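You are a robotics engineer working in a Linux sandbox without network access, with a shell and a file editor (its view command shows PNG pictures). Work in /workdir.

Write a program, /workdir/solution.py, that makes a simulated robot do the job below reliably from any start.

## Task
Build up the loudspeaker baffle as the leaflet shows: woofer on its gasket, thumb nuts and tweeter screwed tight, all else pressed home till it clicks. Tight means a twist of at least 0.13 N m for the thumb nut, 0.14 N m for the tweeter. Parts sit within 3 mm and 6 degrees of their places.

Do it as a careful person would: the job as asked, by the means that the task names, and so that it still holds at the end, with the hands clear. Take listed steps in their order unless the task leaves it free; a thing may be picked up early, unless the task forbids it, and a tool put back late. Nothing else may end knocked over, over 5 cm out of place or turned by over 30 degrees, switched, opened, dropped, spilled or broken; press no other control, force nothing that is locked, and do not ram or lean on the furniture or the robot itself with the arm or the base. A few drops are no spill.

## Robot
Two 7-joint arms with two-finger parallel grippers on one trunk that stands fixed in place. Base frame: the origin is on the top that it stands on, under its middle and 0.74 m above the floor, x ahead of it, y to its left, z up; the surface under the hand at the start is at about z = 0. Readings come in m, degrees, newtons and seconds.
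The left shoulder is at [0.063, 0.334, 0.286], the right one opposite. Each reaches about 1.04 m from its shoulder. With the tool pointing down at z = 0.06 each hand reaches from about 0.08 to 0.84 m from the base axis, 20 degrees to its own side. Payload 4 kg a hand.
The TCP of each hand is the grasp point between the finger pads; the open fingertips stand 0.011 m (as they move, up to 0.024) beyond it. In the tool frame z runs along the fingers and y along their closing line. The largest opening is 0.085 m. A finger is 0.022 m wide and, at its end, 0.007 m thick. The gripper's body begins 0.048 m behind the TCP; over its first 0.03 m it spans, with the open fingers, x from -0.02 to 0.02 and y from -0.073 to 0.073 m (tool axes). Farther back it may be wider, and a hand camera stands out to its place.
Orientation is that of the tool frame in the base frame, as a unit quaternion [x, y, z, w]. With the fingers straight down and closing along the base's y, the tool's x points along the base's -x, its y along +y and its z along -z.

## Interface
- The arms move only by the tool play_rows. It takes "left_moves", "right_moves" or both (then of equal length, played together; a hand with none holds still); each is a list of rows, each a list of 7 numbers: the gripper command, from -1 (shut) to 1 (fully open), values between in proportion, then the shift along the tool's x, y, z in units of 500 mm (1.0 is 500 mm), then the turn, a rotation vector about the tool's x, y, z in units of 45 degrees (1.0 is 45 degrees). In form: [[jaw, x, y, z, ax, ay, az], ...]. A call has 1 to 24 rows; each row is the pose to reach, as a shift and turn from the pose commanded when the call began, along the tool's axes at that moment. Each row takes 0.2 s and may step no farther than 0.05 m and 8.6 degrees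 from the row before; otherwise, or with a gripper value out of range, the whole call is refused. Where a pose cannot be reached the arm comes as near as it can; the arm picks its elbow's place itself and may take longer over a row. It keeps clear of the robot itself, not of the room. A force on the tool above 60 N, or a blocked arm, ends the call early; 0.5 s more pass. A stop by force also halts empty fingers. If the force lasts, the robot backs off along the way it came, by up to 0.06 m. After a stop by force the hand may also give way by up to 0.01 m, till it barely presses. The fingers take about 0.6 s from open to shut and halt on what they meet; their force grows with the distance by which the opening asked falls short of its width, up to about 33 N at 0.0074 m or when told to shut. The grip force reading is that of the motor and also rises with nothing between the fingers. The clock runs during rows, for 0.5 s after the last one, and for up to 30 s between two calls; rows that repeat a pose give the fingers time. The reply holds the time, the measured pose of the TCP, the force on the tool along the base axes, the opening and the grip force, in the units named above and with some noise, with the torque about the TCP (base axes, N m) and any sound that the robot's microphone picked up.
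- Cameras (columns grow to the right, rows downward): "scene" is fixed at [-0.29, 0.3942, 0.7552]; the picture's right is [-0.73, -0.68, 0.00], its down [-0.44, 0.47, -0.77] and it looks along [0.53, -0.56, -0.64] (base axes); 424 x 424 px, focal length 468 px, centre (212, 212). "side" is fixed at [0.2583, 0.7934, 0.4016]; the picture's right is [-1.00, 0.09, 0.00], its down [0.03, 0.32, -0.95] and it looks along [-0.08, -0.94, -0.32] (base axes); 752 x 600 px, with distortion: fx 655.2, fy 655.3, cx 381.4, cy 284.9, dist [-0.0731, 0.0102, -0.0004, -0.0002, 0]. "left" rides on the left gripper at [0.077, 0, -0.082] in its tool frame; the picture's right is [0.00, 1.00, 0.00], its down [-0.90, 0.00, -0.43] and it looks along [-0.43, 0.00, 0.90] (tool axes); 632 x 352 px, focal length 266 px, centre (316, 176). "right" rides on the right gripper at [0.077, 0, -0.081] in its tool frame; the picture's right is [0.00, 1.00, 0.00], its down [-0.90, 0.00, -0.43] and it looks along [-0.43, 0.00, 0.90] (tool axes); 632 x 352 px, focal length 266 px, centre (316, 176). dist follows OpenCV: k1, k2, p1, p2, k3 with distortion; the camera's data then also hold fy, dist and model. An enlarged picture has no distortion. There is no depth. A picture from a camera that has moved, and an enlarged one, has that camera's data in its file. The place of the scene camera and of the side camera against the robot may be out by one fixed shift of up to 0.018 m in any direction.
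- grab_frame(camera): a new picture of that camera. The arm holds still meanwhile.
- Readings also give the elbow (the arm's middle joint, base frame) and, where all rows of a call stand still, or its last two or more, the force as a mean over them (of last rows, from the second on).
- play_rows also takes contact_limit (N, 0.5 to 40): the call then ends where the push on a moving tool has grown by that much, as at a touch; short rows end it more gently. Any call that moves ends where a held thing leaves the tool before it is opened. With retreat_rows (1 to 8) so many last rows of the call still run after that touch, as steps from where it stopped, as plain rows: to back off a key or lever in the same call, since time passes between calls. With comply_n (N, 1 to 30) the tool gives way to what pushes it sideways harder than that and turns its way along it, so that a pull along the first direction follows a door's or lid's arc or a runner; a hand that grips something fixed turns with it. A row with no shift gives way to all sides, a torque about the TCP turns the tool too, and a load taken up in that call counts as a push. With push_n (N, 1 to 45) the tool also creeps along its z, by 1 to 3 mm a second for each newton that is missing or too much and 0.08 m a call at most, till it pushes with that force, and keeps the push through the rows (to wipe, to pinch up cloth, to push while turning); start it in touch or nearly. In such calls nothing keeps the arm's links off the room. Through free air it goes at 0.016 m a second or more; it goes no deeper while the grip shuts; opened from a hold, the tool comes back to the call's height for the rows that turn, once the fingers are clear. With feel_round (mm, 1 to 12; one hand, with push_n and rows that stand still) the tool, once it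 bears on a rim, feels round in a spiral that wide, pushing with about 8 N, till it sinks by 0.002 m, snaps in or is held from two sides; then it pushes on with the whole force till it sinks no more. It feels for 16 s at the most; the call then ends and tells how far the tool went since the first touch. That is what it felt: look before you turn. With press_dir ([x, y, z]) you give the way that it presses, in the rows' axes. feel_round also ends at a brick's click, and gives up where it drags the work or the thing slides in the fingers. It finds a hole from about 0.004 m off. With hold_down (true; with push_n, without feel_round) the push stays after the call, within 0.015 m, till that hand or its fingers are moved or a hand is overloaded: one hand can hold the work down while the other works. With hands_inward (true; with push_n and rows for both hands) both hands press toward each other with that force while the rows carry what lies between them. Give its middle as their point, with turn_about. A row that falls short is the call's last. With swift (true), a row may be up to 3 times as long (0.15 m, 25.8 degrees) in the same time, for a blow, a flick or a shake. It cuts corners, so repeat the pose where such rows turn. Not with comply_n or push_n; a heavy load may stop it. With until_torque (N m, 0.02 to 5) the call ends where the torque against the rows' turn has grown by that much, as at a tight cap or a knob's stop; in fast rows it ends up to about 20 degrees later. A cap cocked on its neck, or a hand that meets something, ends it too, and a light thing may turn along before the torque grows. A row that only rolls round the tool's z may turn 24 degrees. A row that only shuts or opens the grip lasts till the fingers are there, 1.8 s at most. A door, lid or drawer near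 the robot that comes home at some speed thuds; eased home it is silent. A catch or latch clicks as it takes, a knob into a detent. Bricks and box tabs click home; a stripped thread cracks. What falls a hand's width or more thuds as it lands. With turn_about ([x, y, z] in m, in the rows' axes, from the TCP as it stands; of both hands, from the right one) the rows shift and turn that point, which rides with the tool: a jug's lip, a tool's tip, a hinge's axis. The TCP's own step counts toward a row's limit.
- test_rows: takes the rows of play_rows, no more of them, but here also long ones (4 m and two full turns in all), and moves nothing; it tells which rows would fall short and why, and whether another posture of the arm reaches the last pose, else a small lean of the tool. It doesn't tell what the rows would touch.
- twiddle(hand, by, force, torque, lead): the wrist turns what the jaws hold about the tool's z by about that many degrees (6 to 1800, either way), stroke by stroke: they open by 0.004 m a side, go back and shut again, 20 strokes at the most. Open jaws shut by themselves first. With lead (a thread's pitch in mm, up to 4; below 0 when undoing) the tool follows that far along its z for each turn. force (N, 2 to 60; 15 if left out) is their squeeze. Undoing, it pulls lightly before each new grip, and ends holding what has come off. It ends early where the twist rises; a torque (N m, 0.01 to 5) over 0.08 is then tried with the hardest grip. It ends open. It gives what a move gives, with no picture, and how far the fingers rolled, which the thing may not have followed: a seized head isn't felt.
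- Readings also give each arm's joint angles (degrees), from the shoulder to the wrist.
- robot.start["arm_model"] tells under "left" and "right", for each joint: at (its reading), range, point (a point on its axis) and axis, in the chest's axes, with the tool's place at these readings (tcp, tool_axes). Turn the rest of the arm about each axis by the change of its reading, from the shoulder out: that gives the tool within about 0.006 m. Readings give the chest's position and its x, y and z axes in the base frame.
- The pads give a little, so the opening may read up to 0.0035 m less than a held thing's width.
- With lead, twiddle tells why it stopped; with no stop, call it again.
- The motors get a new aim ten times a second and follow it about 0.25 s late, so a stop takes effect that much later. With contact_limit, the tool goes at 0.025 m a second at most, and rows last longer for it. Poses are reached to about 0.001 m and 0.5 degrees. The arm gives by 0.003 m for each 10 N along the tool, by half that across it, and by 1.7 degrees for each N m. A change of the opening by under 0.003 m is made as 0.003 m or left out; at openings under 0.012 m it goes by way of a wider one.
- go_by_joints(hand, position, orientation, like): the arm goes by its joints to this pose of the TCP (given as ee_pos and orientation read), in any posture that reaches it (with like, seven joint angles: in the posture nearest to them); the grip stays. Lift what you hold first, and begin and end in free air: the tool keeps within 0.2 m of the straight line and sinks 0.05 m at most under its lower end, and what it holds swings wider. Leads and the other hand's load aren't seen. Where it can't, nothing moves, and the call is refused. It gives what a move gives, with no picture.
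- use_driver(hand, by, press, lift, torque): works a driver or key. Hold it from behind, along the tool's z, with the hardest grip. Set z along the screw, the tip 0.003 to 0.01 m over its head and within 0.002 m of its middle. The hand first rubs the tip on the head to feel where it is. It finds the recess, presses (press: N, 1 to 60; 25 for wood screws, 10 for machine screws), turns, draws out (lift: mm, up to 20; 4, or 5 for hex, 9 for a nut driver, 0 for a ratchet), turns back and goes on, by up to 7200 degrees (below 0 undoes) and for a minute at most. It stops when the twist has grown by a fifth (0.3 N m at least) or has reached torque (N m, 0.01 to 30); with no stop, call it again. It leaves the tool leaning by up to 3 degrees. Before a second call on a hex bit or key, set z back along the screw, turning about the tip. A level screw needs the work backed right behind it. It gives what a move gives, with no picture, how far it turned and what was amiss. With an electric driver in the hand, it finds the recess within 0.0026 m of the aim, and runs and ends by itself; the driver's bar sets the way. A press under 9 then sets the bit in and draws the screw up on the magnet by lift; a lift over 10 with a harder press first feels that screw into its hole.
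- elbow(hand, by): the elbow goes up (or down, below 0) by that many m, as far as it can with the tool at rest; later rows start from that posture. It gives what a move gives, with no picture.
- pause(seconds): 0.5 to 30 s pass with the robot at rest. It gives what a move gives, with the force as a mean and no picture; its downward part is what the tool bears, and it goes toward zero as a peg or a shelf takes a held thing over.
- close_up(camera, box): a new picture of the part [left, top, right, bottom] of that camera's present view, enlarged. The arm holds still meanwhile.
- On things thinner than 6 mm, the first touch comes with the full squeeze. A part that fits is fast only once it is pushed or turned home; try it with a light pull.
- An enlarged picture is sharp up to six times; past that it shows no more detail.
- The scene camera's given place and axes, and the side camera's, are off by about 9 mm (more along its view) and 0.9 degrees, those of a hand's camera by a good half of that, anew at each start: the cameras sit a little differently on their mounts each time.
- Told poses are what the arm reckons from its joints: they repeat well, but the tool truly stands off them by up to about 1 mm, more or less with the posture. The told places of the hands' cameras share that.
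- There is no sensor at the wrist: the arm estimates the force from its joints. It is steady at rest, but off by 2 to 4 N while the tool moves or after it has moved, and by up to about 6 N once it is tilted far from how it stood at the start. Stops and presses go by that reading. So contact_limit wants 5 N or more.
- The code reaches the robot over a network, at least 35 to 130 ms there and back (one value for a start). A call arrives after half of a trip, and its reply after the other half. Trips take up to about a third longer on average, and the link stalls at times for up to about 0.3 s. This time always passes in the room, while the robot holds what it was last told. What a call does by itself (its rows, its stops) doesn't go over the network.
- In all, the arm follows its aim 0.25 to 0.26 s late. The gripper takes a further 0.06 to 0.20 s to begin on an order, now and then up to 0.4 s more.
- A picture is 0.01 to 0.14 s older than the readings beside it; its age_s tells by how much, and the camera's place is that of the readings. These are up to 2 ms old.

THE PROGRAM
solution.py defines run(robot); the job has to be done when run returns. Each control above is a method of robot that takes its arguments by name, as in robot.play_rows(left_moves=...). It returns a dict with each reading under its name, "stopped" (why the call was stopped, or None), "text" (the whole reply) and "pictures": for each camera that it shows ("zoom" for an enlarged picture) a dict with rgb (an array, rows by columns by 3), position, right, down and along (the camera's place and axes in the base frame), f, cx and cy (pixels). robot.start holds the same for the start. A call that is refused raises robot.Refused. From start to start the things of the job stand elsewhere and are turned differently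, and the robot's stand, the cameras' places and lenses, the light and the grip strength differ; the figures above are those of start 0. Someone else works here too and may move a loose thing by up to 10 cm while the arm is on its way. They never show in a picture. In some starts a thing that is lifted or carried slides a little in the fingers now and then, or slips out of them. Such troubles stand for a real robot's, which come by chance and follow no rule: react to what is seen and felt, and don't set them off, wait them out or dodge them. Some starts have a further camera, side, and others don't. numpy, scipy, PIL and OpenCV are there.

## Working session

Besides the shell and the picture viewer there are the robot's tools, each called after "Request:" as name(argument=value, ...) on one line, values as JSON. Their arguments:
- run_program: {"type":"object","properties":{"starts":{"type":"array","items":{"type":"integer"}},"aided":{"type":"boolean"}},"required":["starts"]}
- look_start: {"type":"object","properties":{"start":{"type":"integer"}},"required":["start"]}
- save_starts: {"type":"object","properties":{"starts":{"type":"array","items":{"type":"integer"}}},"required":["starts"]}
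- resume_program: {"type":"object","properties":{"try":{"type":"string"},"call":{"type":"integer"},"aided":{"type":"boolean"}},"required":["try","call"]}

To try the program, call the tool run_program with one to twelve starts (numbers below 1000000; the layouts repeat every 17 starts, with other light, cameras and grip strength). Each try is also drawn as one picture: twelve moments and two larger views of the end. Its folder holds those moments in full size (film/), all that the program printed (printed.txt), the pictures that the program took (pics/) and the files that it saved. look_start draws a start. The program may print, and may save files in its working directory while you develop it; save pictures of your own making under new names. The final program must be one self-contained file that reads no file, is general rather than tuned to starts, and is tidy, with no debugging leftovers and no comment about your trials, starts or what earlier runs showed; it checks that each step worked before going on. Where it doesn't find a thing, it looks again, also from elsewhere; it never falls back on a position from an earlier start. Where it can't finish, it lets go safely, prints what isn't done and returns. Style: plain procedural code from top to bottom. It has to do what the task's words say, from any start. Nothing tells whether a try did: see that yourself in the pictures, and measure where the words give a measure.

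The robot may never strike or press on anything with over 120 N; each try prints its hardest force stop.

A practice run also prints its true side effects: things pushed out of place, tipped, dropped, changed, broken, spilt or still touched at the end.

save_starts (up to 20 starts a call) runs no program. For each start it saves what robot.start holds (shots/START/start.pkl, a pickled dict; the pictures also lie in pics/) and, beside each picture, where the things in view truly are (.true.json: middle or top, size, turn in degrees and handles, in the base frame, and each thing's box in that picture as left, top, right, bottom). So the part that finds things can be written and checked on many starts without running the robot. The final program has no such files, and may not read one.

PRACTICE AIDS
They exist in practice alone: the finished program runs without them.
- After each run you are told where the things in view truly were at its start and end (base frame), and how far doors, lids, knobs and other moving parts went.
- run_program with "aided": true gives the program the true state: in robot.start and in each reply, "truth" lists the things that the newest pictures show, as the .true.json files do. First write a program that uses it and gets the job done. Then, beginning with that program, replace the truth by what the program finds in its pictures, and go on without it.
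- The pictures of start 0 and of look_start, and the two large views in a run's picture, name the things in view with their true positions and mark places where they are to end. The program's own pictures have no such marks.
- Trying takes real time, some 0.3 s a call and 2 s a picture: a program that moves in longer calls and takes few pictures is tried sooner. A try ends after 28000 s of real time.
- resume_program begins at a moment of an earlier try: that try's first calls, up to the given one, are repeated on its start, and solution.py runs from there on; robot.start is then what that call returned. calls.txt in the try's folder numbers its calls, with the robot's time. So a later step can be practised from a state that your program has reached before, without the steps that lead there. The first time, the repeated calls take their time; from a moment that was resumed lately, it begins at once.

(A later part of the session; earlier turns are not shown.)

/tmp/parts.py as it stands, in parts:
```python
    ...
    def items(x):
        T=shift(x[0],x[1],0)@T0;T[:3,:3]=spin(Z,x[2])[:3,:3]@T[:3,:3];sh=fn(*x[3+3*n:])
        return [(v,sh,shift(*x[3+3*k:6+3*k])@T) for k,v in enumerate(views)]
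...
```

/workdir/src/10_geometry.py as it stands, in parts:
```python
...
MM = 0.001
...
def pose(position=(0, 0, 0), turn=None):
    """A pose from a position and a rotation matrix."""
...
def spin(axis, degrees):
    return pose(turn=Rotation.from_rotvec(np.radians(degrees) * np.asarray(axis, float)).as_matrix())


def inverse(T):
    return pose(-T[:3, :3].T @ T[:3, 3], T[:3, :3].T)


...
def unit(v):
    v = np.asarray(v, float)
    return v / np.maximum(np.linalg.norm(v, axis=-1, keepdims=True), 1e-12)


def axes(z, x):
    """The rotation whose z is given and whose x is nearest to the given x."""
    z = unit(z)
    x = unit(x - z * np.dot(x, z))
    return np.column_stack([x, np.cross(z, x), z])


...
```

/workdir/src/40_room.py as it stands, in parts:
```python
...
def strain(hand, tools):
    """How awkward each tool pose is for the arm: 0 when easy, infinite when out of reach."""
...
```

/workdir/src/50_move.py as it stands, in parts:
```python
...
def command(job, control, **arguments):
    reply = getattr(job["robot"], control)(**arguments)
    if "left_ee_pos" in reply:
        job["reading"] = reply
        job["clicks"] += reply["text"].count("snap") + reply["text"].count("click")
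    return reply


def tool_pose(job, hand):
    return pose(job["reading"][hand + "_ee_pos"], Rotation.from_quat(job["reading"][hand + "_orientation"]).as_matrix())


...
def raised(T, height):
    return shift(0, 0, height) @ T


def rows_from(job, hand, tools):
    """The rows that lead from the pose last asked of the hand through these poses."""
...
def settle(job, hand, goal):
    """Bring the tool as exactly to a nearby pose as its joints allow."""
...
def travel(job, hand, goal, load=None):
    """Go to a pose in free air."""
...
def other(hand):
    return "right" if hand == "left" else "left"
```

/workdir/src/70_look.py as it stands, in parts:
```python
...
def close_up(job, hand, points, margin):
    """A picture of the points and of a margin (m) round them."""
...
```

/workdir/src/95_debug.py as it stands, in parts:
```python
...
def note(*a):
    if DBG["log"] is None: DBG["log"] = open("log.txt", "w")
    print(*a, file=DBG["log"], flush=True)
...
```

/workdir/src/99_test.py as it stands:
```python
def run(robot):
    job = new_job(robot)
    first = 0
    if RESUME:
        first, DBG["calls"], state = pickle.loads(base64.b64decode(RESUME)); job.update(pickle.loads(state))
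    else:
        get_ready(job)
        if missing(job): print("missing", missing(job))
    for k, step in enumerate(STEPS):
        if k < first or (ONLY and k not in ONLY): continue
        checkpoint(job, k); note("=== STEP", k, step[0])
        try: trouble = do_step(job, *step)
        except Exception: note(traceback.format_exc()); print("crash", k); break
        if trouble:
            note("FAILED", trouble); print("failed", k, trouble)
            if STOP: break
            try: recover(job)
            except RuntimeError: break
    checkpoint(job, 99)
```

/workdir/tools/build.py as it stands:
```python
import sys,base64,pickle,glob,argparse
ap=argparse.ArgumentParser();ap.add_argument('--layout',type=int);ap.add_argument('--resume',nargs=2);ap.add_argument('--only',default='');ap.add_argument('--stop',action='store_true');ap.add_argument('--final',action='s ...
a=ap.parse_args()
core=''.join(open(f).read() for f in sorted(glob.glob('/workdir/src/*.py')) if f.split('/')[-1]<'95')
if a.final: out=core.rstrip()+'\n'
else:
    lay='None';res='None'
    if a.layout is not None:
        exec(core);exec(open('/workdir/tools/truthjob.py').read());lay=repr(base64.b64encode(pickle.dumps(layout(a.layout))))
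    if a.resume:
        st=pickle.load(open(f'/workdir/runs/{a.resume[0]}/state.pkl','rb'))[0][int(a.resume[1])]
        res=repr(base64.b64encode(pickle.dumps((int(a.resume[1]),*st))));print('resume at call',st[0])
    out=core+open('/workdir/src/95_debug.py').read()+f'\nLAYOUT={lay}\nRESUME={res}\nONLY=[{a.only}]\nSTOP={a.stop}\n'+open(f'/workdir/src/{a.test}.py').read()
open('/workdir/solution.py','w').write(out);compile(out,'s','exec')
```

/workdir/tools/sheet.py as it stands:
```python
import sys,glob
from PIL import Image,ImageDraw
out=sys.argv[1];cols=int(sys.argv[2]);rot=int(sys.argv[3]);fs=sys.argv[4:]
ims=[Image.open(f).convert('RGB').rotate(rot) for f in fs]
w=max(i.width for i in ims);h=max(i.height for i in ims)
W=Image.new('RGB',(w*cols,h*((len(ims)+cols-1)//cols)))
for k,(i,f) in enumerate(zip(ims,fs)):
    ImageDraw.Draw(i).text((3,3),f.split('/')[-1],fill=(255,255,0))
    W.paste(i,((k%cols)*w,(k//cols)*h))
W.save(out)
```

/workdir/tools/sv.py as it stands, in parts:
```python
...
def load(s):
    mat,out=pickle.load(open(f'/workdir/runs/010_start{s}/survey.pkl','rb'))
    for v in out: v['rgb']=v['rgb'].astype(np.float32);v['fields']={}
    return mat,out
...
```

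```bash
cd /workdir && awk '/=== STEP 8/{f=1} f' runs/011_start0/log.txt | head -75 | cut -c1-230
```

```text
=== STEP 8 treble capacitor
82 test_rows l 24   every row is in reach
PLAN treble capacitor l final 5.4 -30 60 [234.0, -104.0, 5.0]
83 test_rows l 10   every row is in reach
84 rows l 10  t=118.9 p=[244.9, -121.5, 72.4] F=[0.3, -0.7, 0.4] w=85.3 j=[52, 65, -34, 58, 22, 93, -23] 
85 close_up l  {'box': [237, 101, 408, 196]}  
   fit treble capacitor 0.02 moved [0.1, -0.1, -0.0] [-0.0, 0.0, -0.0] at [234.1, -103.8, 5.0]
   fit treble capacitor 0.78 moved [-0.4, 0.3, -0.1] [0.0, -0.0, 0.4] at [234.4, -108.6, 4.9]
86 rows l 1  t=120.5 p=[245.2, -121.6, 72.3] F=[0.3, -0.6, 0.5] w=42.4 
87 rows l 3  t=121.7 p=[245.4, -125.9, 63.5] F=[1.3, -0.5, 2.2] w=42.4 
88 rows l 3 {'contact_limit': 7} t=123.8 p=[245.7, -126.4, 27.3] F=[-0.5, -1.9, 0.8] w=42.4 
89 rows l 1  t=125.1 p=[245.7, -126.4, 28.5] F=[-0.8, -2.5, 0.5] w=27.3 
90 rows l 4  t=126.5 p=[245.7, -126.4, 72.5] F=[-0.9, -1.2, -0.2] w=27.3 
91 test_rows l 24   every row is in reach
92 rows l 20  t=131.3 p=[364.0, -215.1, 203.4] F=[0.9, 1.3, -2.9] w=27.3 j=[86, 47, -1, 86, 70, 66, -127] 
93 rows l 6  t=133.1 p=[363.6, -215.0, 68.5] F=[0.7, 1.9, -1.6] w=27.3 
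94 rows l 3  t=134.4 p=[363.1, -215.8, 64.3] F=[0.7, 1.7, -1.0] w=27.3 
95 close_up l  {'box': [187, 152, 460, 304]}  
   fit treble capacitor 1.00 moved [-0.4, 0.0, -0.2] [-0.0, -0.2, 0.0] at [386.3, -216.4, 43.0]
   fit board 0.99 moved [0.2, -0.3, 0.1] [0.0, 0.0, 0.0] at [385.1, -216.8, 18.2]
96 rows l 3  t=135.8 p=[363.7, -216.2, 60.9] F=[1.2, 2.3, -1.7] w=27.3 
97 rows l 12 {'contact_limit': 4} t=138.5 p=[363.6, -216.7, 58.8] F=[1.4, 2.0, -0.5] w=27.3 j=[88, 62, 2, 85, 76, 60, -142] stopped in row 10 (left hand): the force on the tool changed by as much as was asked; the commanded pose n
PROBE (0, 0) at -0.5 -0.1 z 7.3 stop
98 rows l 2  t=139.6 p=[363.3, -216.4, 61.1] F=[1.3, 2.4, -2.6] w=26.9 
99 rows l 3  t=140.8 p=[364.4, -215.7, 61.6] F=[1.1, 2.5, -3.5] w=26.9 
100 rows l 13 {'contact_limit': 4} t=143.2 p=[364.0, -216.2, 59.8] F=[1.3, 1.8, -1.9] w=26.9 j=[88, 62, 3, 86, 76, 60, -143] stopped in row 9 (left hand): the force on the tool changed by as much as was asked; the commanded pose n
PROBE (0, 0.6) at -0.0 0.2 z 8.3 stop
101 rows l 2  t=144.2 p=[364.4, -215.3, 60.7] F=[0.4, 1.3, -2.9] w=26.9 
102 rows l 3  t=145.5 p=[362.9, -215.6, 61.4] F=[0.8, 1.3, -2.0] w=26.9 
103 rows l 13 {'contact_limit': 4} t=148.6 p=[363.1, -216.0, 58.3] F=[1.1, 0.4, -0.9] w=26.9 j=[88, 63, 3, 86, 76, 60, -143] stopped in row 12 (left hand): the force on the tool changed by as much as was asked; the commanded pose 
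PROBE (0, -0.6) at 0.1 -0.7 z 6.8 stop
104 rows l 2  t=149.6 p=[362.9, -216.1, 60.8] F=[0.7, 0.5, -2.6] w=26.9 
105 rows l 3  t=150.9 p=[365.2, -216.2, 61.6] F=[1.3, 1.1, -3.1] w=26.9 
106 rows l 3  t=152.1 p=[365.2, -216.0, 60.5] F=[1.6, 0.8, -2.4] w=26.9 
107 rows l 12 {'contact_limit': 4} t=154.6 p=[365.2, -216.7, 59.3] F=[1.6, 1.0, -0.6] w=26.9 j=[88, 62, 3, 86, 76, 60, -142] stopped in row 9 (left hand): the force on the tool changed by as much as was asked; the commanded pose n
PROBE (0, 1.2) at -0.5 1.5 z 7.8 stop
108 rows l 2  t=155.7 p=[365.4, -216.3, 60.6] F=[1.8, 1.4, -1.7] w=26.9 
109 rows l 3  t=156.9 p=[363.1, -215.5, 60.6] F=[1.8, 0.8, -1.8] w=26.9 
110 rows l 3  t=158.1 p=[362.5, -216.2, 60.6] F=[2.3, 0.9, -1.8] w=26.9 
111 rows l 12 {'contact_limit': 4} t=161.3 p=[362.8, -216.5, 58.5] F=[2.8, 1.3, 0.1] w=26.9 j=[88, 62, 3, 86, 76, 60, -143] stopped in row 12 (left hand): the force on the tool changed by as much as was asked; the commanded pose n
PROBE (0, -1.2) at -0.4 -0.9 z 7.0 stop
112 rows l 2  t=162.3 p=[362.6, -216.0, 60.5] F=[2.3, 0.8, -1.2] w=26.9 
113 rows l 3  t=163.6 p=[366.1, -216.3, 61.3] F=[2.0, 0.4, -0.6] w=26.9 
114 rows l 13 {'contact_limit': 4} t=166.0 p=[365.8, -216.1, 59.5] F=[2.0, 0.4, 0.2] w=26.9 j=[88, 62, 3, 86, 76, 60, -142] stopped in row 9 (left hand): the force on the tool changed by as much as was asked; the commanded pose no
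PROBE (0, 1.8) at 0.1 2.0 z 8.0 stop
115 rows l 2  t=167.0 p=[365.5, -216.2, 60.5] F=[1.5, 0.4, -0.9] w=26.9 
116 rows l 3  t=168.3 p=[362.0, -215.9, 60.9] F=[1.9, 0.8, -1.5] w=26.9 
117 rows l 12 {'contact_limit': 4} t=170.9 p=[362.2, -216.1, 58.2] F=[1.4, 0.5, 0.1] w=26.9 j=[88, 62, 3, 86, 75, 60, -142] stopped in row 10 (left hand): the force on the tool changed by as much as was asked; the commanded pose n
PROBE (0, -1.8) at 0.0 -1.6 z 6.7 stop
118 rows l 2  t=171.9 p=[362.2, -215.7, 60.5] F=[1.2, 0.2, -2.3] w=26.9 
119 rows l 3  t=173.2 p=[365.7, -216.0, 61.0] F=[0.8, 0.8, -2.0] w=26.9 
120 rows l 13 {'contact_limit': 4} t=175.8 p=[365.5, -216.3, 59.7] F=[1.8, 0.0, -0.5] w=26.9 j=[88, 62, 3, 86, 76, 60, -142] stopped in row 10 (left hand): the force on the tool changed by as much as was asked; the commanded pose 
PROBE (0, 2.4) at -0.1 1.7 z 8.2 stop
121 rows l 2  t=176.8 p=[365.5, -216.1, 60.3] F=[1.3, 0.7, -2.0] w=26.9 
122 rows l 3  t=178.0 p=[361.5, -216.1, 60.4] F=[0.5, 1.0, -1.4] w=26.9 
123 rows l 3  t=179.3 p=[361.7, -216.1, 60.4] F=[0.5, 1.1, -1.4] w=26.9 
124 rows l 3  t=180.5 p=[361.5, -216.1, 61.4] F=[1.4, 1.7, -1.5] w=26.9 
125 rows l 13 {'contact_limit': 4} t=183.9 p=[361.9, -216.5, 58.2] F=[0.9, 0.9, -0.9] w=26.9 j=[88, 63, 3, 86, 75, 60, -142] stopped in row 13 (left hand): the force on the tool changed by as much as was asked; the commanded pose 
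PROBE (0, -2.4) at -0.4 -1.8 z 6.7 stop
126 rows l 2  t=184.9 p=[361.5, -216.4, 60.5] F=[-0.2, 0.7, -2.6] w=26.9 
127 rows l 3  t=186.2 p=[366.6, -216.2, 61.0] F=[-1.2, 0.4, -3.9] w=26.9 
128 rows l 13 {'contact_limit': 4} t=188.6 p=[366.5, -216.2, 59.4] F=[-0.4, 0.3, -1.8] w=26.9 j=[88, 62, 3, 86, 76, 59, -143] stopped in row 9 (left hand): the force on the tool changed by as much as was asked; the commanded pose 
PROBE (0, 3) at 0.1 2.7 z 7.9 stop
129 rows l 2  t=189.7 p=[366.1, -216.0, 61.0] F=[-0.6, 0.3, -2.6] w=26.9 
130 rows l 3  t=190.9 p=[360.5, -215.1, 61.3] F=[-0.2, 0.7, -2.5] w=26.9 
131 rows l 3  t=192.1 p=[361.0, -216.0, 61.0] F=[0.4, 0.9, -2.8] w=26.9 
132 rows l 13 {'contact_limit': 4} t=195.6 p=[361.0, -216.2, 57.8] F=[0.7, 1.1, -1.2] w=26.9 j=[88, 63, 3, 86, 76, 60, -143] stopped in row 13 (left hand): the force on the tool changed by as much as was asked; the commanded pose 
PROBE (0, -3) at -0.1 -2.8 z 6.3 stop
133 rows l 2  t=196.6 p=[361.3, -216.3, 60.8] F=[0.7, 1.9, -3.3] w=26.9 
134 rows l 3  t=197.9 p=[363.5, -215.5, 61.1] F=[0.5, 0.7, -3.0] w=26.9 
135 rows l 13 {'contact_limit': 4} t=200.4 p=[363.7, -215.7, 59.7] F=[1.0, 0.4, -0.8] w=26.9 j=[88, 62, 3, 86, 75, 60, -142] stopped in row 10 (left hand): the force on the tool changed by as much as was asked; the commanded pose 
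PROBE (0.5, 0) at 0.5 -0.1 z 8.2 stop
136 rows l 2  t=201.5 p=[363.6, -215.7, 60.3] F=[0.4, 0.8, -2.5] w=26.9 
137 rows l 3  t=202.7 p=[363.3, -216.3, 60.9] F=[0.7, 1.1, -1.6] w=26.9 
138 rows l 12 {'contact_limit': 4} t=205.2 p=[363.5, -216.5, 59.2] F=[1.4, 0.3, -0.4] w=26.9 j=[88, 63, 3, 86, 75, 60, -142] stopped in row 9 (left hand): the force on the tool changed by as much as was asked; the commanded pose n
```

```bash
cd /workdir && for s in 0 2 3 6; do echo "## $s"; grep -E "^(PROBE|MAP|PLAN)" runs/011_start$s/log.txt | sed 's/PROBE //; s/at //' | head -40 | tr '\n' ';' | cut -c1-1500; echo; done; ls runs/011_start0 | head -5; ls runs/011_start0/pics | head -5
```

```text
## 0
PLAN board l final 1.3 0 0 [124.0, -96.0, 0.0];PLAN treble capacitor l final 5.4 -30 60 [234.0, -104.0, 5.0];(0, 0) -0.5 -0.1 z 7.3 stop;(0, 0.6) -0.0 0.2 z 8.3 stop;(0, -0.6) 0.1 -0.7 z 6.8 stop;(0, 1.2) -0.5 1.5 z 7.8 stop;(0, -1.2) -0.4 -0.9 z 7.0 stop;(0, 1.8) 0.1 2.0 z 8.0 stop;(0, -1.8) 0.0 -1.6 z 6.7 stop;(0, 2.4) -0.1 1.7 z 8.2 stop;(0, -2.4) -0.4 -1.8 z 6.7 stop;(0, 3) 0.1 2.7 z 7.9 stop;(0, -3) -0.1 -2.8 z 6.3 stop;(0.5, 0) 0.5 -0.1 z 8.2 stop;(-0.5, 0) -0.4 -0.2 z 7.7 stop;(1, 0) 0.6 -0.8 z 7.6 stop;(-1, 0) -1.2 -0.0 z 7.8 stop;(1.5, 0) 1.2 0.4 z 7.8 stop;(-1.5, 0) -1.1 -0.0 z 7.6 stop;MAP treble capacitor [] [];(0, 0) 0.2 -0.1 z 3.6 IN;(0, 0.6) -0.5 0.7 z 3.7 IN;(0, -0.6) -0.5 -1.0 z 3.6 IN;(0, 1.2) -0.3 1.4 z 4.2 IN;(0, -1.2) -0.5 -0.7 z 3.6 IN;(0, 1.8) 0.1 1.8 z 4.0 IN;(0, -1.8) -0.1 -2.0 z 3.5 IN;(0, 2.4) -0.0 2.5 z 4.1 IN;(0, -2.4) 0.0 -2.4 z 3.7 IN;(0, 3) 0.3 2.8 z 3.7 IN;(0, -3) 0.2 -2.9 z 4.7 IN;(0.5, 0.0) 0.7 -0.1 z 3.7 IN;(-0.5, 0.0) -0.7 0.3 z 4.0 IN;(1, 0.0) 1.2 -0.4 z 3.6 IN;(-1, 0.0) -1.2 0.0 z 4.1 IN;(1.5, 0.0) 1.6 0.0 z 4.6 IN;(-1.5, 0.0) -1.3 -0.3 z 4.4 IN;MAP treble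 capacitor [-3, -2.4, -1.8, -1.2, -0.6, 0, 0.6, 1.2, 1.8, 2.4, 3] [-1.5, -1, -0.5, 0, 0.5, 1, 1.5];PLAN treble capacitor r detour 8.0 0 0 [386.0, -221.0, 35.0];PLAN treble capacitor l final 4.8 -35 55 [176.0, -21.0, 5.0];

## 2
PLAN board r final 1.6 0 0 [326.0, -515.0, -0.0];PLAN treble capacitor r final 9.2 60 -30 [188.0, -467.0, 5.0];(0, 0) -0.2 0.3 z 6.3 stop;(0, 0.6) 0.2 0.2 z 6.5 stop;(0, -0.6) 0.4 -0.7 z 6.7 stop;(0, 1.2) -0.0 0.9 z 7.3 stop;(0, -1.2) -0.1 -0.4 z 6.1 stop;(0, 1.8) -0.1 2.6 z 7.6 stop;(0, -1.8) -0.2 -1.5 z 6.2 stop;(0, 2.4) 0.4 2.4 z 7.4 stop;(0, -2.4) 0.2 -2.5 z 6.8 stop;(0, 3) -0.4 2.8 z 7.2 stop;(0, -3) 0.2 -2.5 z 7.0 stop;(0.5, 0) 0.8 -0.0 z 7.3 stop;(-0.5, 0) -0.2 -0.1 z 7.0 stop;(1, 0) 0.8 -0.2 z 7.3 stop;(-1, 0) -0.5 0.2 z 7.2 stop;(1.5, 0) 1.0 0.1 z 7.3 stop;(-1.5, 0) -1.3 -0.4 z 7.1 stop;MAP treble capacitor [] [];(0, 0) -0.2 0.1 z 7.2 stop;(0, 0.6) 0.0 0.4 z 7.8 stop;(0, -0.6) -0.3 -1.0 z 7.9 stop;(0, 1.2) -0.1 1.4 z 7.1 stop;(0, -1.2) -0.2 -1.5 z 8.0 stop;(0, 1.8) 0.5 1.6 z 7.1 stop;(0, -1.8) -0.1 -1.4 z 8.1 stop;(0, 2.4) -0.1 1.9 z 6.8 stop;(0, -2.4) -0.2 -2.6 z 7.9 stop;(0, 3) 0.2 2.8 z 7.1 stop;(0, -3) -0.2 -2.7 z 7.9 stop;(0.5, 0) 0.7 -0.2 z 8.0 stop;(-0.5, 0) -0.6 -0.0 z 7.9 stop;(1, 0) 0.9 0.3 z 8.0 stop;(-1, 0) -0.5 0.1 z 7.8 stop;(1.5, 0) 1.1 -0.7 z 7.9 stop;(-1.5, 0) -1.0 0.7 z 8.0 stop;MAP treble capacitor [] [];(0, 0) -0.1 0.2 z 7.2 stop;(0, 0.6) -0.1 0.1 z 6.9 stop;

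## 3
PLAN board l final 1.8 0 0 [243.0, -255.0, -0.0];PLAN board l final 1.8 0 0 [210.0, -243.0, 0.0];PLAN treble capacitor l final 5.9 -30 60 [462.0, -134.0, 5.0];(0, 0) -0.2 -0.0 z 4.0 IN;(0, 0.6) -0.1 0.9 z 4.7 IN;(0, -0.6) 0.6 -0.6 z 4.0 IN;(0, 1.2) 0.3 1.1 z 4.6 IN;(0, -1.2) 0.3 -1.1 z 3.4 IN;(0, 1.8) -0.1 1.8 z 4.5 IN;(0, -1.8) -0.1 -2.0 z 4.1 IN;(0, 2.4) 0.4 2.5 z 3.8 IN;(0, -2.4) -0.6 -2.6 z 3.5 IN;(0, 3) -0.0 3.1 z 4.1 IN;(0, -3) 0.1 -3.0 z 4.0 IN;(0.5, 0.0) 0.9 -0.1 z 4.3 IN;(-0.5, 0.0) -0.9 0.4 z 4.9 IN;(1, 0.0) 0.4 0.1 z 4.0 IN;(-1, 0.0) -0.7 -0.3 z 4.4 IN;(1.5, 0.0) 1.7 0.1 z 3.6 IN;(-1.5, 0.0) -1.6 0.1 z 5.6 IN;MAP treble capacitor [-3, -2.4, -1.8, -1.2, -0.6, 0, 0.6, 1.2, 1.8, 2.4, 3] [-1.5, -1, -0.5, 0, 0.5, 1, 1.5];(0, 0) -0.0 0.1 z 8.8 stop;(0, 0.6) -0.0 -0.1 z 9.3 stop;(0, -0.6) 0.1 0.2 z 9.3 stop;(0, 1.2) 0.5 1.6 z 9.2 stop;(0, -1.2) -0.7 -2.4 z 9.5 stop;(0, 1.8) -0.1 2.7 z 9.6 stop;(0, -1.8) 0.3 -1.9 z 9.9 stop;(0, 2.4) -0.0 3.0 z 9.6 stop;(0, -2.4) 0.4 -2.3 z 9.7 stop;(0, 3) 0.2 4.1 z 10.0 stop;(0, -3) 0.3 -2.2 z 9.5 stop;(0.5, 0) 1.1 1.0 z 9.8 stop;(-0.5, 0) -0.5 0.6 z 9.9 stop;(1, 0) 0.7 0.1 z 9.0 stop;(-1, 0) -0.7 -0.1 z 10.0 stop;(1.5, 0) 1.4 -0.3 z 9.5 stop;(-1.5, 0) -1.8 -0.3 z 10.0 stop;MAP treble capacitor [] [];(0, 0) -0.1 0.4 z 8.7 stop;

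## 6
PLAN board l final 1.0 0 0 [275.0, -305.0, -0.0];PLAN treble capacitor l final 5.3 -35 55 [217.0, -48.0, 5.0];PLAN treble capacitor l final 5.1 -45 45 [141.0, 2.0, 5.0];(0, 0) -0.5 -0.4 z 7.6 stop;(0, 0.6) 0.3 0.7 z 8.2 stop;(0, -0.6) -0.6 -1.1 z 7.7 stop;(0, 1.2) 0.3 0.7 z 8.7 stop;(0, -1.2) -0.4 -0.9 z 7.7 stop;(0, 1.8) -0.6 2.5 z 8.0 stop;(0, -1.8) -0.3 -1.5 z 7.6 stop;(0, 2.4) 0.4 2.1 z 8.4 stop;(0, -2.4) -0.5 -2.1 z 7.1 stop;(0, 3) 0.0 2.8 z 8.2 stop;(0, -3) 0.1 -2.5 z 7.7 stop;(0.5, 0) 0.8 -0.3 z 7.9 stop;(-0.5, 0) -0.7 -0.4 z 8.1 stop;(1, 0) 0.6 -0.1 z 8.2 stop;(-1, 0) -1.0 0.3 z 8.1 stop;(1.5, 0) 1.3 -0.7 z 8.2 stop;(-1.5, 0) -1.9 -0.6 z 8.4 stop;MAP treble capacitor [] [];(0, 0) 0.1 0.4 z 4.2 IN;(0, 0.6) -0.4 0.4 z 4.5 IN;(0, -0.6) 0.2 -0.4 z 3.4 IN;(0, 1.2) 0.2 1.7 z 3.5 IN;(0, -1.2) 0.4 -0.7 z 4.1 IN;(0, 1.8) 0.4 1.9 z 4.1 IN;(0, -1.8) 0.6 -1.4 z 3.8 IN;(0, 2.4) 0.4 2.8 z 4.1 IN;(0, -2.4) -0.0 -2.1 z 4.8 IN;(0, 3) -0.2 3.2 z 4.2 IN;(0, -3) -0.3 -3.3 z 3.5 IN;(0.5, 0.0) 0.2 0.0 z 4.7 IN;(-0.5, 0.0) -0.1 0.4 z 4.8 IN;(1, 0.0) 0.9 -0.1 z 3.5 IN;(-1, 0.0) -0.9 0.4 z 3.7 IN;(1.5, 0.0) 1.8 0.0 z 3.7 IN;(-1.5, 0.0) -1.1 0.3 z 3.9 IN;MAP treble capacitor [-3, -2.4, -1.8, -1.2, -0.6, 0, 0.6, 1.2, 1.8, 2.4, 3] [-1.5, -1, -0.5, 0, 0.5, 1, 1.5];PLAN bass capacitor r detour 8.9 0 0 [478.0, -418.0, 7.0];

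calls.txt
film
film.png
log.txt
pics
000_left.json
000_left.png
000_right.json
000_right.png
000_scene.json
```

```bash
cd /workdir && grep -nE "fit (treble|board)|^MAP|^PLAN" runs/011_start0/log.txt | awk -F: '$1>150' | head -30 | cut -c1-130; ls runs/011_start0/v*.jpg | sed 's/.*\///' | tr '\n' ' '
```

```text
151:   fit board 0.97 moved [-0.5, -0.7, 0.0] [0.0, 0.0, 0.8] at [123.7, -95.8, 0.0]
152:   fit board 0.56 moved [-0.3, 0.5, 0.0] [0.0, 0.0, 0.1] at [125.8, -96.5, 0.0]
153:   fit board 0.77 moved [-0.6, -0.3, 0.0] [0.0, 0.0, -0.5] at [123.5, -99.2, 0.0]
155:   fit board 0.87 moved [-0.1, -0.2, 0.0] [0.0, 0.0, 0.0] at [123.6, -96.0, 0.0]
156:   fit board 0.69 moved [-0.1, -0.2, 0.0] [0.0, 0.0, 0.0] at [123.6, -96.0, 0.0]
157:   fit board 0.71 moved [-0.2, 0.2, 0.1] [0.0, 0.0, 0.0] at [123.5, -99.2, 0.1]
195:   fit treble capacitor 1.00 moved [0.2, -0.1, -0.0] [-0.0, 0.0, -0.0] at [233.0, -104.0, 5.0]
196:   fit treble capacitor 0.64 moved [0.2, -0.1, -0.0] [0.0, -0.0, -0.0] at [244.8, -120.2, 5.0]
197:   fit treble capacitor 0.68 moved [-0.0, 0.6, 0.0] [-0.0, -0.0, 0.0] at [243.9, -121.7, 5.0]
199:   fit treble capacitor 0.53 moved [-0.1, -0.2, -0.0] [-0.0, 0.0, -0.2] at [233.0, -104.2, 5.0]
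200:   fit treble capacitor 0.97 moved [0.4, 0.5, 0.0] [0.0, 0.0, 0.3] at [234.0, -103.8, 5.0]
201:   fit treble capacitor 0.42 moved [-0.1, -0.2, -0.0] [0.0, -0.0, -0.1] at [244.6, -120.5, 5.0]
202:   fit treble capacitor 0.72 moved [0.2, -0.1, -0.0] [-0.0, -0.0, 0.2] at [244.5, -120.8, 5.0]
295:PLAN board l final 1.3 0 0 [124.0, -96.0, 0.0]
299:   fit board 0.60 moved [1.5, -0.3, 0.0] [0.0, 0.0, 0.4] at [125.1, -96.2, 0.0]
300:   fit board 0.99 moved [-0.8, 0.4, 0.0] [0.0, 0.0, 0.4] at [124.9, -102.1, 0.0]
310:   fit board 0.98 moved [-0.3, 0.0, -0.0] [0.0, 0.1, 0.0] at [381.9, -213.3, 33.4]
315:   fit board 0.98 moved [-0.0, 0.0, -0.0] [0.0, -0.0, -0.0] at [384.4, -216.4, 34.3]
330:   fit board 0.98 moved [-0.1, -0.2, -0.1] [0.1, -0.0, 0.0] at [384.9, -216.7, 19.4]
341:PLAN treble capacitor l final 5.4 -30 60 [234.0, -104.0, 5.0]
345:   fit treble capacitor 0.02 moved [0.1, -0.1, -0.0] [-0.0, 0.0, -0.0] at [234.1, -103.8, 5.0]
346:   fit treble capacitor 0.78 moved [-0.4, 0.3, -0.1] [0.0, -0.0, 0.4] at [234.4, -108.6, 4.9]
357:   fit treble capacitor 1.00 moved [-0.4, 0.0, -0.2] [-0.0, -0.2, 0.0] at [386.3, -216.4, 43.0]
358:   fit board 0.99 moved [0.2, -0.3, 0.1] [0.0, 0.0, 0.0] at [385.1, -216.8, 18.2]
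434:MAP treble capacitor [] []
437:   fit treble capacitor 0.65 moved [-0.0, 0.0, -0.0] [-0.0, 0.1, 0.0] at [386.8, -217.0, 43.6]
438:   fit treble capacitor 0.81 moved [-0.0, -0.0, -0.1] [-0.0, -2.0, 0.0] at [386.6, -216.9, 49.4]
439:   fit board 0.99 moved [0.4, 0.3, -0.0] [0.0, 0.0, 0.1] at [385.6, -216.5, 18.1]
444:   fit treble capacitor 0.35 moved [0.0, 0.0, 0.0] [-0.0, -0.7, 0.0] at [387.9, -216.6, 44.2]
445:   fit treble capacitor 0.64 moved [-0.3, 0.0, -0.2] [-0.0, -0.3, 0.0] at [387.0, -216.6, 36.3]
v0008.jpg v0012.jpg v0016.jpg v0017.jpg v0018.jpg v0019.jpg v0020.jpg v0021.jpg v0022.jpg v0026.jpg v0027.jpg v0028.jpg v0029.jpg v0030.jpg v0031.jpg v0032.jpg v0033.jpg v0034.jpg v0035.jpg v0041.jpg v0042.jpg v0043.jpg v0044.jpg v0048.jpg v0049.jpg v0053.jpg v0062.jpg v0064.jpg v0073.jpg v0074.jpg v0085.jpg v0095.jpg v0155.jpg v0159.jpg v0162.jpg v0220.jpg v0228.jpg v0229.jpg v0244.jpg v0245.jpg v0258.jpg v0259.jpg v0269.jpg v0270.jpg v0274.jpg v0282.jpg v0292.jpg v0301.jpg v0364.jpg v0366.jpg v0426.jpg v0428.jpg v0482.jpg v0491.jpg v0492.jpg v0501.jpg v0502.jpg v0509.jpg v0517.jpg v0526.jpg v0535.jpg v0599.jpg v0603.jpg v0664.jpg v0666.jpg v0671.jpg v0682.jpg v0689.jpg v0698.jpg v0703.jpg v0714.jpg v0721.jpg v0732.jpg v0737.jpg v0748.jpg v0755.jpg v0766.jpg v0771.jpg v0782.jpg v0789.jpg v0800.jpg 
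```

```bash
cd /workdir && R=runs/011_start0; python tools/sheet.py pics/a.png 2 0 $R/v0095.jpg $R/v0155.jpg $R/v0159.jpg $R/v0220.jpg $R/v0301.jpg $R/v0364.jpg
```

```text
(no output)
```

View /workdir/pics/a.png

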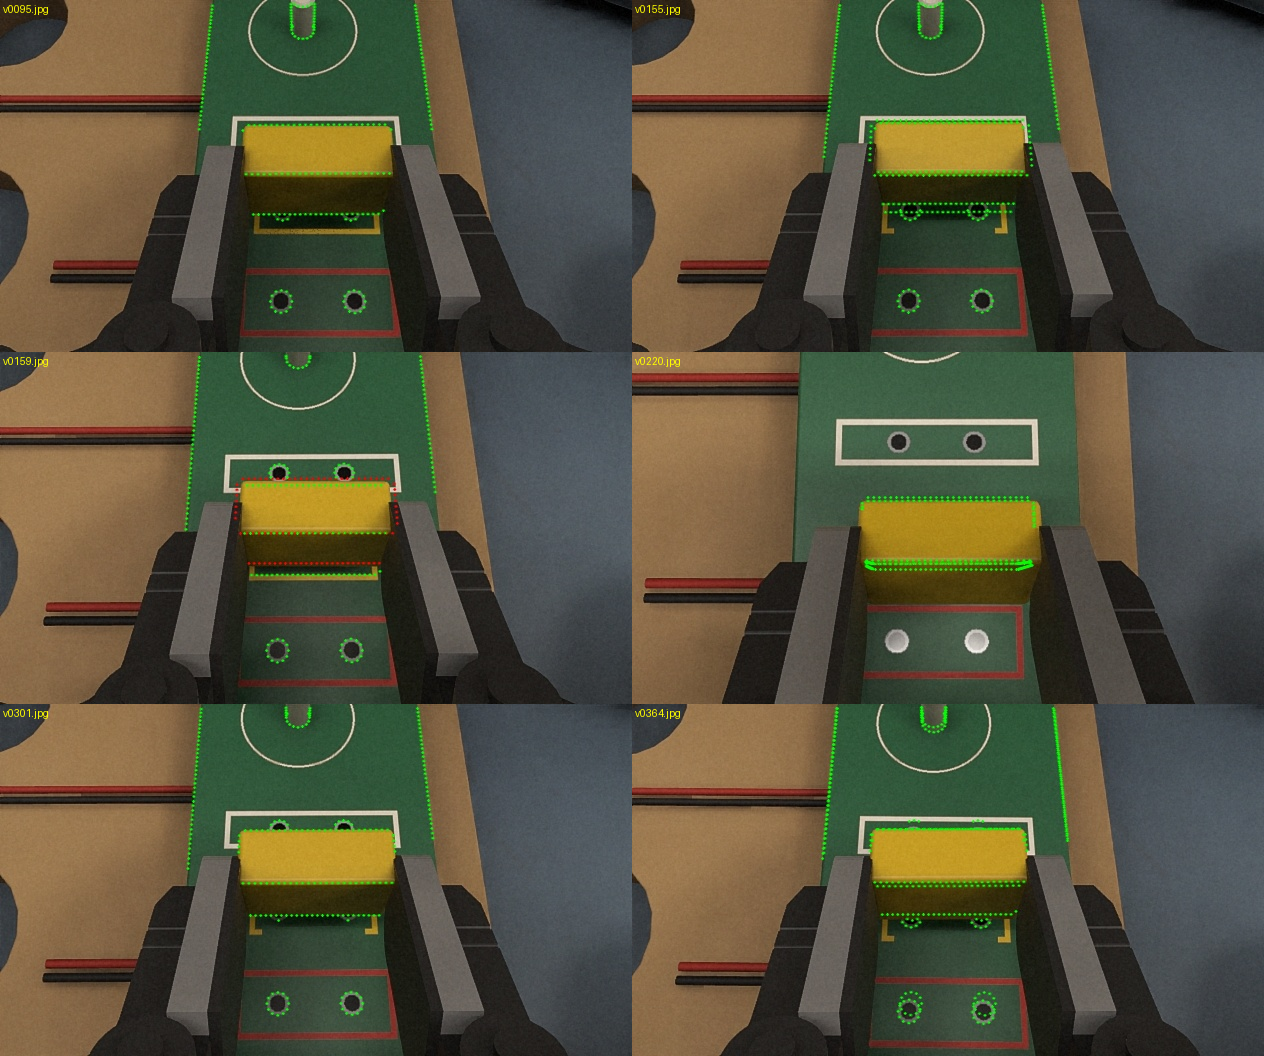

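```bash
cd /workdir && awk '/=== STEP 8/{f=1} f' runs/011_start3/log.txt | grep -E "contact_limit|fit |MAP|LOWER|close_up|TROUBLE" | sed 's/j=\[.*\] //; s/stopped in row/STOP/; s/(left hand).*//' | head -48 | cut -c1-150; grep -n -B3 -A12 "treble" runs/009_start*/log.txt | grep -E "contact_limit|push_n|LOWER" | cut -c1-260 | head -20
```

```text
100 close_up l  {'box': [242, 96, 399, 183]}  
   fit treble capacitor 0.51 moved [-0.5, -0.7, -0.1] [0.0, 0.0, -0.6] at [461.4, -135.0, 4.9]
   fit treble capacitor 0.93 moved [-0.3, -0.2, -0.1] [0.0, 0.0, -0.6] at [460.7, -133.7, 4.9]
104 rows l 3 {'contact_limit': 7} t=147.6 p=[441.8, -142.7, 27.6] F=[-0.5, 0.7, -1.1] w=43.7 
111 close_up l  {'box': [194, 139, 448, 281]}  
   fit treble capacitor 0.34 moved [0.0, -0.0, 0.0] [-0.0, 0.0, 0.0] at [324.9, -158.3, 43.6]
   fit treble capacitor 0.90 moved [0.4, -0.0, 0.2] [-0.0, -4.1, 0.0] at [326.6, -158.3, 37.5]
   fit board 0.99 moved [-0.3, -0.2, 0.1] [0.0, 0.0, -0.0] at [322.8, -158.1, 18.0]
114 close_up l  {'box': [197, 143, 445, 281]}  
   fit treble capacitor 0.88 moved [-0.0, -0.0, 0.1] [0.0, -0.1, -0.0] at [324.5, -158.0, 43.2]
   fit board 0.97 moved [0.0, 0.2, 0.2] [0.0, 0.0, 0.0] at [322.8, -157.9, 18.1]
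116 rows l 12 {'contact_limit': 4} t=165.5 p=[297.8, -158.2, 59.1] F=[-1.2, -0.9, -0.9] w=26.9 
120 rows l 12 {'contact_limit': 4} t=171.8 p=[298.7, -158.1, 59.8] F=[-2.2, -1.3, 0.1] w=26.9 
123 rows l 12 {'contact_limit': 4} t=176.8 p=[297.2, -157.4, 59.1] F=[-1.0, -1.5, -0.3] w=26.9 
127 rows l 12 {'contact_limit': 4} t=183.1 p=[298.9, -157.7, 59.7] F=[-1.0, 0.2, -1.9] w=26.9 
131 rows l 13 {'contact_limit': 4} t=189.6 p=[296.7, -157.7, 58.5] F=[-0.6, -0.2, 0.3] w=26.9 
134 rows l 12 {'contact_limit': 4} t=194.7 p=[299.6, -158.1, 59.6] F=[-0.7, -0.1, -0.3] w=26.9 
137 rows l 13 {'contact_limit': 4} t=199.9 p=[295.8, -158.1, 59.2] F=[0.2, 1.0, 0.0] w=26.9 
140 rows l 13 {'contact_limit': 4} t=205.2 p=[300.3, -157.6, 58.9] F=[-1.3, -0.4, -0.7] w=26.9 
143 rows l 13 {'contact_limit': 4} t=210.6 p=[295.2, -158.6, 58.6] F=[-1.3, -0.7, -0.7] w=26.9 
146 rows l 12 {'contact_limit': 4} t=215.6 p=[300.9, -158.0, 59.2] F=[-2.2, 0.3, -1.0] w=26.9 
149 rows l 12 {'contact_limit': 4} t=220.7 p=[294.8, -157.9, 59.1] F=[-1.3, -2.0, 0.4] w=26.9 
152 rows l 13 {'contact_limit': 4} t=226.0 p=[297.7, -157.1, 59.4] F=[-1.3, -1.0, -0.1] w=26.9 
155 rows l 12 {'contact_limit': 4} t=231.1 p=[298.2, -158.9, 60.0] F=[-1.7, -0.6, -0.1] w=26.9 
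158 rows l 13 {'contact_limit': 4} t=236.4 p=[297.9, -157.6, 59.1] F=[-1.4, -1.1, -0.9] w=26.9 
161 rows l 13 {'contact_limit': 4} t=241.8 p=[297.5, -158.7, 59.5] F=[-2.9, 0.1, -0.6] w=26.9 
164 rows l 12 {'contact_limit': 4} t=246.9 p=[297.9, -156.3, 58.7] F=[-1.7, -0.7, -0.6] w=26.9 
167 rows l 12 {'contact_limit': 4} t=252.0 p=[297.9, -159.6, 60.7] F=[-1.4, -0.3, 2.6] w=26.9 
MAP treble capacitor [-3, -2.4, -1.8, -1.2, -0.6, 0, 0.6, 1.2, 1.8, 2.4, 3] [-1.5, -1, -0.5, 0, 0.5, 1, 1.5]
169 close_up l  {'box': [204, 141, 439, 272]}  
   fit treble capacitor 0.56 moved [-0.5, -0.0, -0.4] [0.0, -0.8, -0.0] at [323.9, -159.4, 37.8]
   fit treble capacitor 0.56 moved [-0.3, -0.0, 0.1] [0.0, 1.6, 0.0] at [318.2, -159.4, 40.9]
171 rows l 19 {'contact_limit': 5} t=258.1 p=[298.1, -158.5, 59.8] F=[0.0, -0.3, 0.6] w=26.9 STOP 15 
LOWER 4.7
175 close_up l  {'box': [197, 143, 445, 281]}  
   fit treble capacitor 0.33 moved [-0.4, 0.0, -0.3] [-0.0, -0.4, 0.0] at [324.0, -157.1, 42.9]
   fit treble capacitor 0.97 moved [0.5, -0.0, -1.0] [-0.0, -0.2, 0.0] at [321.7, -157.1, 48.0]
   fit board 0.96 moved [-0.2, 0.0, -0.2] [0.0, 0.0, -0.1] at [322.6, -157.9, 18.0]
177 close_up l  {'box': [198, 144, 445, 282]}  
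   fit treble capacitor 0.99 moved [0.1, -0.0, -0.2] [0.0, -0.4, -0.0] at [324.2, -158.3, 44.0]
   fit board 0.98 moved [-0.3, 0.1, 0.1] [0.0, 0.0, -0.0] at [322.3, -157.9, 18.1]
181 rows l 13 {'contact_limit': 4} t=268.8 p=[303.2, -157.9, 61.9] F=[-0.4, -0.4, 1.3] w=26.9 STOP 8 
184 rows l 13 {'contact_limit': 4} t=273.3 p=[303.0, -157.9, 62.4] F=[-0.3, 0.1, 0.6] w=26.9 STOP 9 
189 rows l 12 {'contact_limit': 4} t=280.0 p=[303.3, -157.8, 62.4] F=[-0.7, -0.2, 0.2] w=26.9 STOP 8 
194 rows l 12 {'contact_limit': 4} t=286.5 p=[304.7, -157.4, 62.3] F=[-1.9, -1.1, -0.8] w=26.9 STOP 6 
198 rows l 13 {'contact_limit': 4} t=292.1 p=[300.7, -158.6, 62.6] F=[0.9, -0.7, -0.3] w=26.9 STOP 9 
202 rows l 12 {'contact_limit': 4} t=297.1 p=[305.8, -158.0, 62.7] F=[-2.3, -2.3, -0.1] w=26.9 STOP 6 
206 rows l 13 {'contact_limit': 4} t=302.1 p=[301.2, -157.6, 63.0] F=[0.9, 0.7, 0.0] w=26.9 STOP 5 
runs/009_start0/log.txt-183-118 rows l 3 {'contact_limit': 7} t=224.6 p=[245.6, -125.7, 27.1] F=[0.9, -1.6, 1.3] w=43.3 
runs/009_start0/log.txt-196-127 rows l 2 {'contact_limit': 6} t=238.2 p=[365.0, -219.0, 58.2] F=[1.8, 2.6, 1.0] w=26.9 stopped in row 2 (left hand): the force on the tool changed by as much as was asked; the commanded pose now lies on the row's line, as far al
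runs/009_start0/log.txt-198-128 rows l 4 {'push_n': 10, 'press_dir': [-0.87, -0.0, 0.5], 'feel_round': 3} t=255.6 p=[365.1, -218.9, 53.9] F=[2.6, 7.0, 3.8] w=26.9 the left tool went since the first touch: [0.0003, 0.0002, -0.0036]
runs/009_start0/log.txt-200-129 rows l 8 {'push_n': 8, 'press_dir': [-0.88, 0.0, 0.48]} t=257.9 p=[365.1, -219.4, 51.2] F=[2.3, 6.7, 7.9] w=26.9 heard: snap
runs/009_start0/log.txt-202-130 rows l 8 {'push_n': 15, 'press_dir': [-0.87, -0.0, 0.49]} t=260.1 p=[364.8, -219.5, 51.0] F=[0.0, 9.0, 15.1] w=26.9 
runs/009_start0/log.txt-204-131 rows l 8 {'push_n': 22, 'press_dir': [-0.88, 0.0, 0.48]} t=262.3 p=[364.8, -219.7, 50.8] F=[-1.6, 11.4, 22.4] w=26.9 
runs/009_start0/log.txt-206-132 rows l 8 {'push_n': 30, 'press_dir': [-0.88, -0.0, 0.47]} t=264.6 p=[365.0, -220.2, 50.7] F=[-1.9, 12.8, 28.7] w=26.9 
runs/009_start0/log.txt-208-133 rows l 8 {'push_n': 40, 'press_dir': [-0.88, -0.0, 0.47]} t=266.8 p=[364.9, -220.5, 50.4] F=[-5.0, 14.2, 41.0] w=26.9 
runs/009_start0/log.txt-227-146 rows l 3 {'contact_limit': 7} t=286.6 p=[259.1, -167.1, 25.7] F=[-1.6, 0.2, 2.3] w=48.3 
runs/009_start3/log.txt-188-125 rows l 3 {'contact_limit': 7} t=361.0 p=[441.7, -143.9, 27.2] F=[-1.1, -0.1, 0.2] w=42.3 
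runs/009_start3/log.txt-213-140 rows l 2 {'contact_limit': 6} t=380.3 p=[294.5, -156.6, 58.4] F=[-1.6, -1.5, 1.0] w=26.9 stopped in row 2 (left hand): the force on the tool changed by as much as was asked; the commanded pose now lies on the row's line, as far 
runs/009_start3/log.txt-215-141 rows l 4 {'push_n': 10, 'press_dir': [0.88, -0.0, 0.47], 'feel_round': 3} t=397.5 p=[294.2, -157.9, 54.7] F=[2.9, 0.0, 5.1] w=26.9 the left tool went since the first touch: [-0.0002, -0.001, -0.0035]
runs/009_start3/log.txt-217-142 rows l 8 {'push_n': 8, 'press_dir': [0.89, -0.0, 0.45]} t=399.6 p=[294.0, -157.8, 54.5] F=[1.9, -0.1, 8.2] w=26.9 
runs/009_start3/log.txt-219-143 rows l 8 {'push_n': 15, 'press_dir': [0.9, -0.0, 0.44]} t=401.8 p=[290.8, -158.1, 51.3] F=[-3.4, 2.9, 14.9] w=26.9 
runs/009_start3/log.txt-221-144 rows l 8 {'push_n': 22, 'press_dir': [0.9, -0.0, 0.44]} t=404.0 p=[290.2, -157.9, 50.2] F=[-5.5, 4.7, 23.0] w=26.9 heard: snap
runs/009_start3/log.txt-223-145 rows l 8 {'push_n': 30, 'press_dir': [0.9, 0.0, 0.44]} t=406.1 p=[290.1, -157.9, 50.0] F=[-7.0, 6.7, 30.5] w=26.9 
runs/009_start3/log.txt-225-146 rows l 8 {'push_n': 40, 'press_dir': [0.9, 0.0, 0.43]} t=408.3 p=[290.0, -157.9, 49.8] F=[-9.0, 9.3, 40.0] w=26.9 
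runs/009_start3/log.txt-245-158 rows l 3 {'contact_limit': 7} t=423.1 p=[447.6, -51.5, 33.2] F=[-1.0, -0.7, 0.2] w=48.4 stopped in row 3 (left hand): the force on the tool changed by as much as was asked; the commanded pose now lies on the row's line, as far a
```

```bash
cd /workdir && cat tools/truthjob.py; python - <<'E'
import json
d=json.load(open('/workdir/shots/0/pics/000_scene.true.json'))
print({k:v for k,v in d.items() if k!='things'})
for t in d['things']:
    if 'cap' in t['name'] or 'board' in t['name']: print(t)
E
sed -n 78,98p runs/011_start0/calls.txt
```

```text
import json,glob,pickle
NAMES={'loudspeaker baffle':'baffle','woofer gasket':'gasket','woofer':'woofer','thumb nut':'nut','tweeter':'tweeter','crossover board':'board','treble capacitor':'treble capacitor','bass capacitor':'bass capacitor','ceramic resistor':'resistor','large coil':'large coil','small coil':'small coil','port tube':'tube'}
MATS={0:(.372,-.09),1:(.372,-.09),2:(.372,-.29),3:(.322,-.04),4:(.422,-.29),5:(.372,-.29),8:(.372,-.19),16:(.372,-.04)}
def from_truth(t):
    name=NAMES.get(t['name'])
    if not name: return None
    k=KINDS[name];c=t['centre']
    R_=np.eye(4) if t['tilt']<10 else spin(Y,92.7) if name=='tube' else spin(X,90)
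    z=t['foot_top_z'][0] if name=='gasket' else 0
    return dict(name=name,pose=shift(c[0],c[1],z)@spin(Z,t['yaw'])@resting(k,R_),ground=0,host=None)
def layout(s):
    th={}
    for f in glob.glob(f'/workdir/shots/{s}/pics/*.true.json'):
        for t in json.load(open(f))['things']: th[(t['name'],tuple(t['centre']))]=t
    things=[x for x in map(from_truth,th.values()) if x]
    g=[t for t in things if t['name']=='gasket'][0]
    things.append(dict(name='stand',pose=shift(0,0,-g['pose'][2,3])@g['pose']@spin(Z,45),ground=0,host=None))
    return dict(things=things,mat=shift(*MATS.get(s,(.372,-.09)),0))
{'time_s': 0.0}
{'name': 'crossover board', 'centre': [0.125, -0.101, 0.013], 'size': [0.056, 0.16, 0.026], 'yaw': 178.0, 'tilt': 0, 'foot_top_z': [0.0, 0.026], 'box': [185, 261, 252, 321]}
{'name': 'bass capacitor', 'centre': [0.243, -0.167, 0.007], 'size': [0.032, 0.013, 0.033], 'yaw': 90.0, 'tilt': 90, 'foot_top_z': [0.0, 0.013], 'box': [193, 238, 210, 253]}
{'name': 'treble capacitor', 'centre': [0.238, -0.113, 0.005], 'size': [0.027, 0.01, 0.028], 'yaw': 32.0, 'tilt': 90, 'foot_top_z': [0.0, 0.01], 'box': [181, 254, 195, 265]}
78 109.9 s play_rows
79 112.7 s play_rows
80 114.1 s play_rows
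81 115.4 s play_rows
82 116.1 s test_rows
83 116.2 s test_rows
84 118.9 s play_rows
85 119.0 s close_up
86 120.5 s play_rows
87 121.7 s play_rows
88 123.8 s play_rows
89 125.1 s play_rows
90 126.5 s play_rows
91 126.7 s test_rows
92 131.3 s play_rows
93 133.1 s play_rows
94 134.4 s play_rows
95 134.5 s close_up
96 135.8 s play_rows
97 138.5 s play_rows
98 139.6 s play_rows
```

```bash
cd /workdir && cat > src/96_exp.py <<'E'
def spy(job, point, tag):
    for cam in ("scene", "side"):
        s = job["robot"].start["pictures"].get(cam)
        if s is None: s = command(job, "grab_frame", camera=cam)["pictures"][cam]
        R = np.column_stack([s["right"], s["down"], s["along"]]); p = (point - np.array(s["position"])) @ R
        u = s["f"] * p[:2] / p[2] + (s["cx"], s["cy"]); h = np.array(np.shape(s["rgb"])[1::-1]) / 12
        z = command(job, "close_up", camera=cam, box=[int(v) for v in (*(u - h), *(u + h))])["pictures"]["zoom"]
        cv2.imwrite("spy_%s_%s.jpg" % (tag, cam), np.asarray(z["rgb"], np.uint8)[..., ::-1])
def peek(job, hand, point, tag):
    v = close_up(job, hand, point + np.array([[0, 0, 0.0], [0, 0, 0.02]]), 15 * MM); cv2.imwrite("spy_%s_%s.jpg" % (tag, hand), v["drawn"])
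def watch(job, hand, point, az):
    for d, el, off in ((0.2, 25, 15), (0.22, 30, 10), (0.25, 35, 10)):
        eye = point + d * np.array([np.cos(np.radians(el)) * np.cos(np.radians(az)), np.cos(np.radians(el)) * np.sin(np.radians(az)), np.sin(np.radians(el))])
        look = unit(point - eye)
        cam = pose(eye, axes(look, -np.cross(look, Z))) @ spin(X, off)
        T = cam @ inverse(job["mount"][hand]); note("WATCH", T.round(2).tolist(), strain(hand, T[None]))
        try: travel(job, hand, T); return True
        except RuntimeError: pass
def feel_in(job, hand, goal, kind):
    load = job["load"]; P = goal @ load["held"]
    w = watch(job, other(hand), P[:3, 3], -45)
    settle(job, hand, raised(goal, kind["entry"] + 1.5 * MM))
    spy(job, P[:3, 3], "a")
    if w: peek(job, other(hand), P[:3, 3], "a")
    f0 = np.array(command(job, "pause", seconds=1)[hand + "_force"])
    for k, z in enumerate(np.arange(8.5, -4, -0.7)):
        r = command(job, "play_rows", **rows_from(job, hand, [raised(goal, z * MM)] * 3)); job["aim"][hand] = tool_pose(job, hand)
        d = (tool_pose(job, hand)[:3, 3] - goal[:3, 3]) / MM; f = np.array(r[hand + "_force"]) - f0
        note("STEP %.1f" % z, d.round(1), f.round(1))
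        if w and k % 3 == 2: peek(job, other(hand), P[:3, 3], "b%02d" % k)
        if f[2] > 25 or job["clicks"]: break
    if w: peek(job, other(hand), P[:3, 3], "c")
    spy(job, P[:3, 3], "c")
    raise SystemExit
E
cat src/99_test.py >> src/96_exp.py; sed -i 's/except Exception: note/except SystemExit: return\n        except Exception: note/' src/96_exp.py; python tools/build.py --test 96_exp --resume 011_start0 8
```

```text
resume at call 81
```

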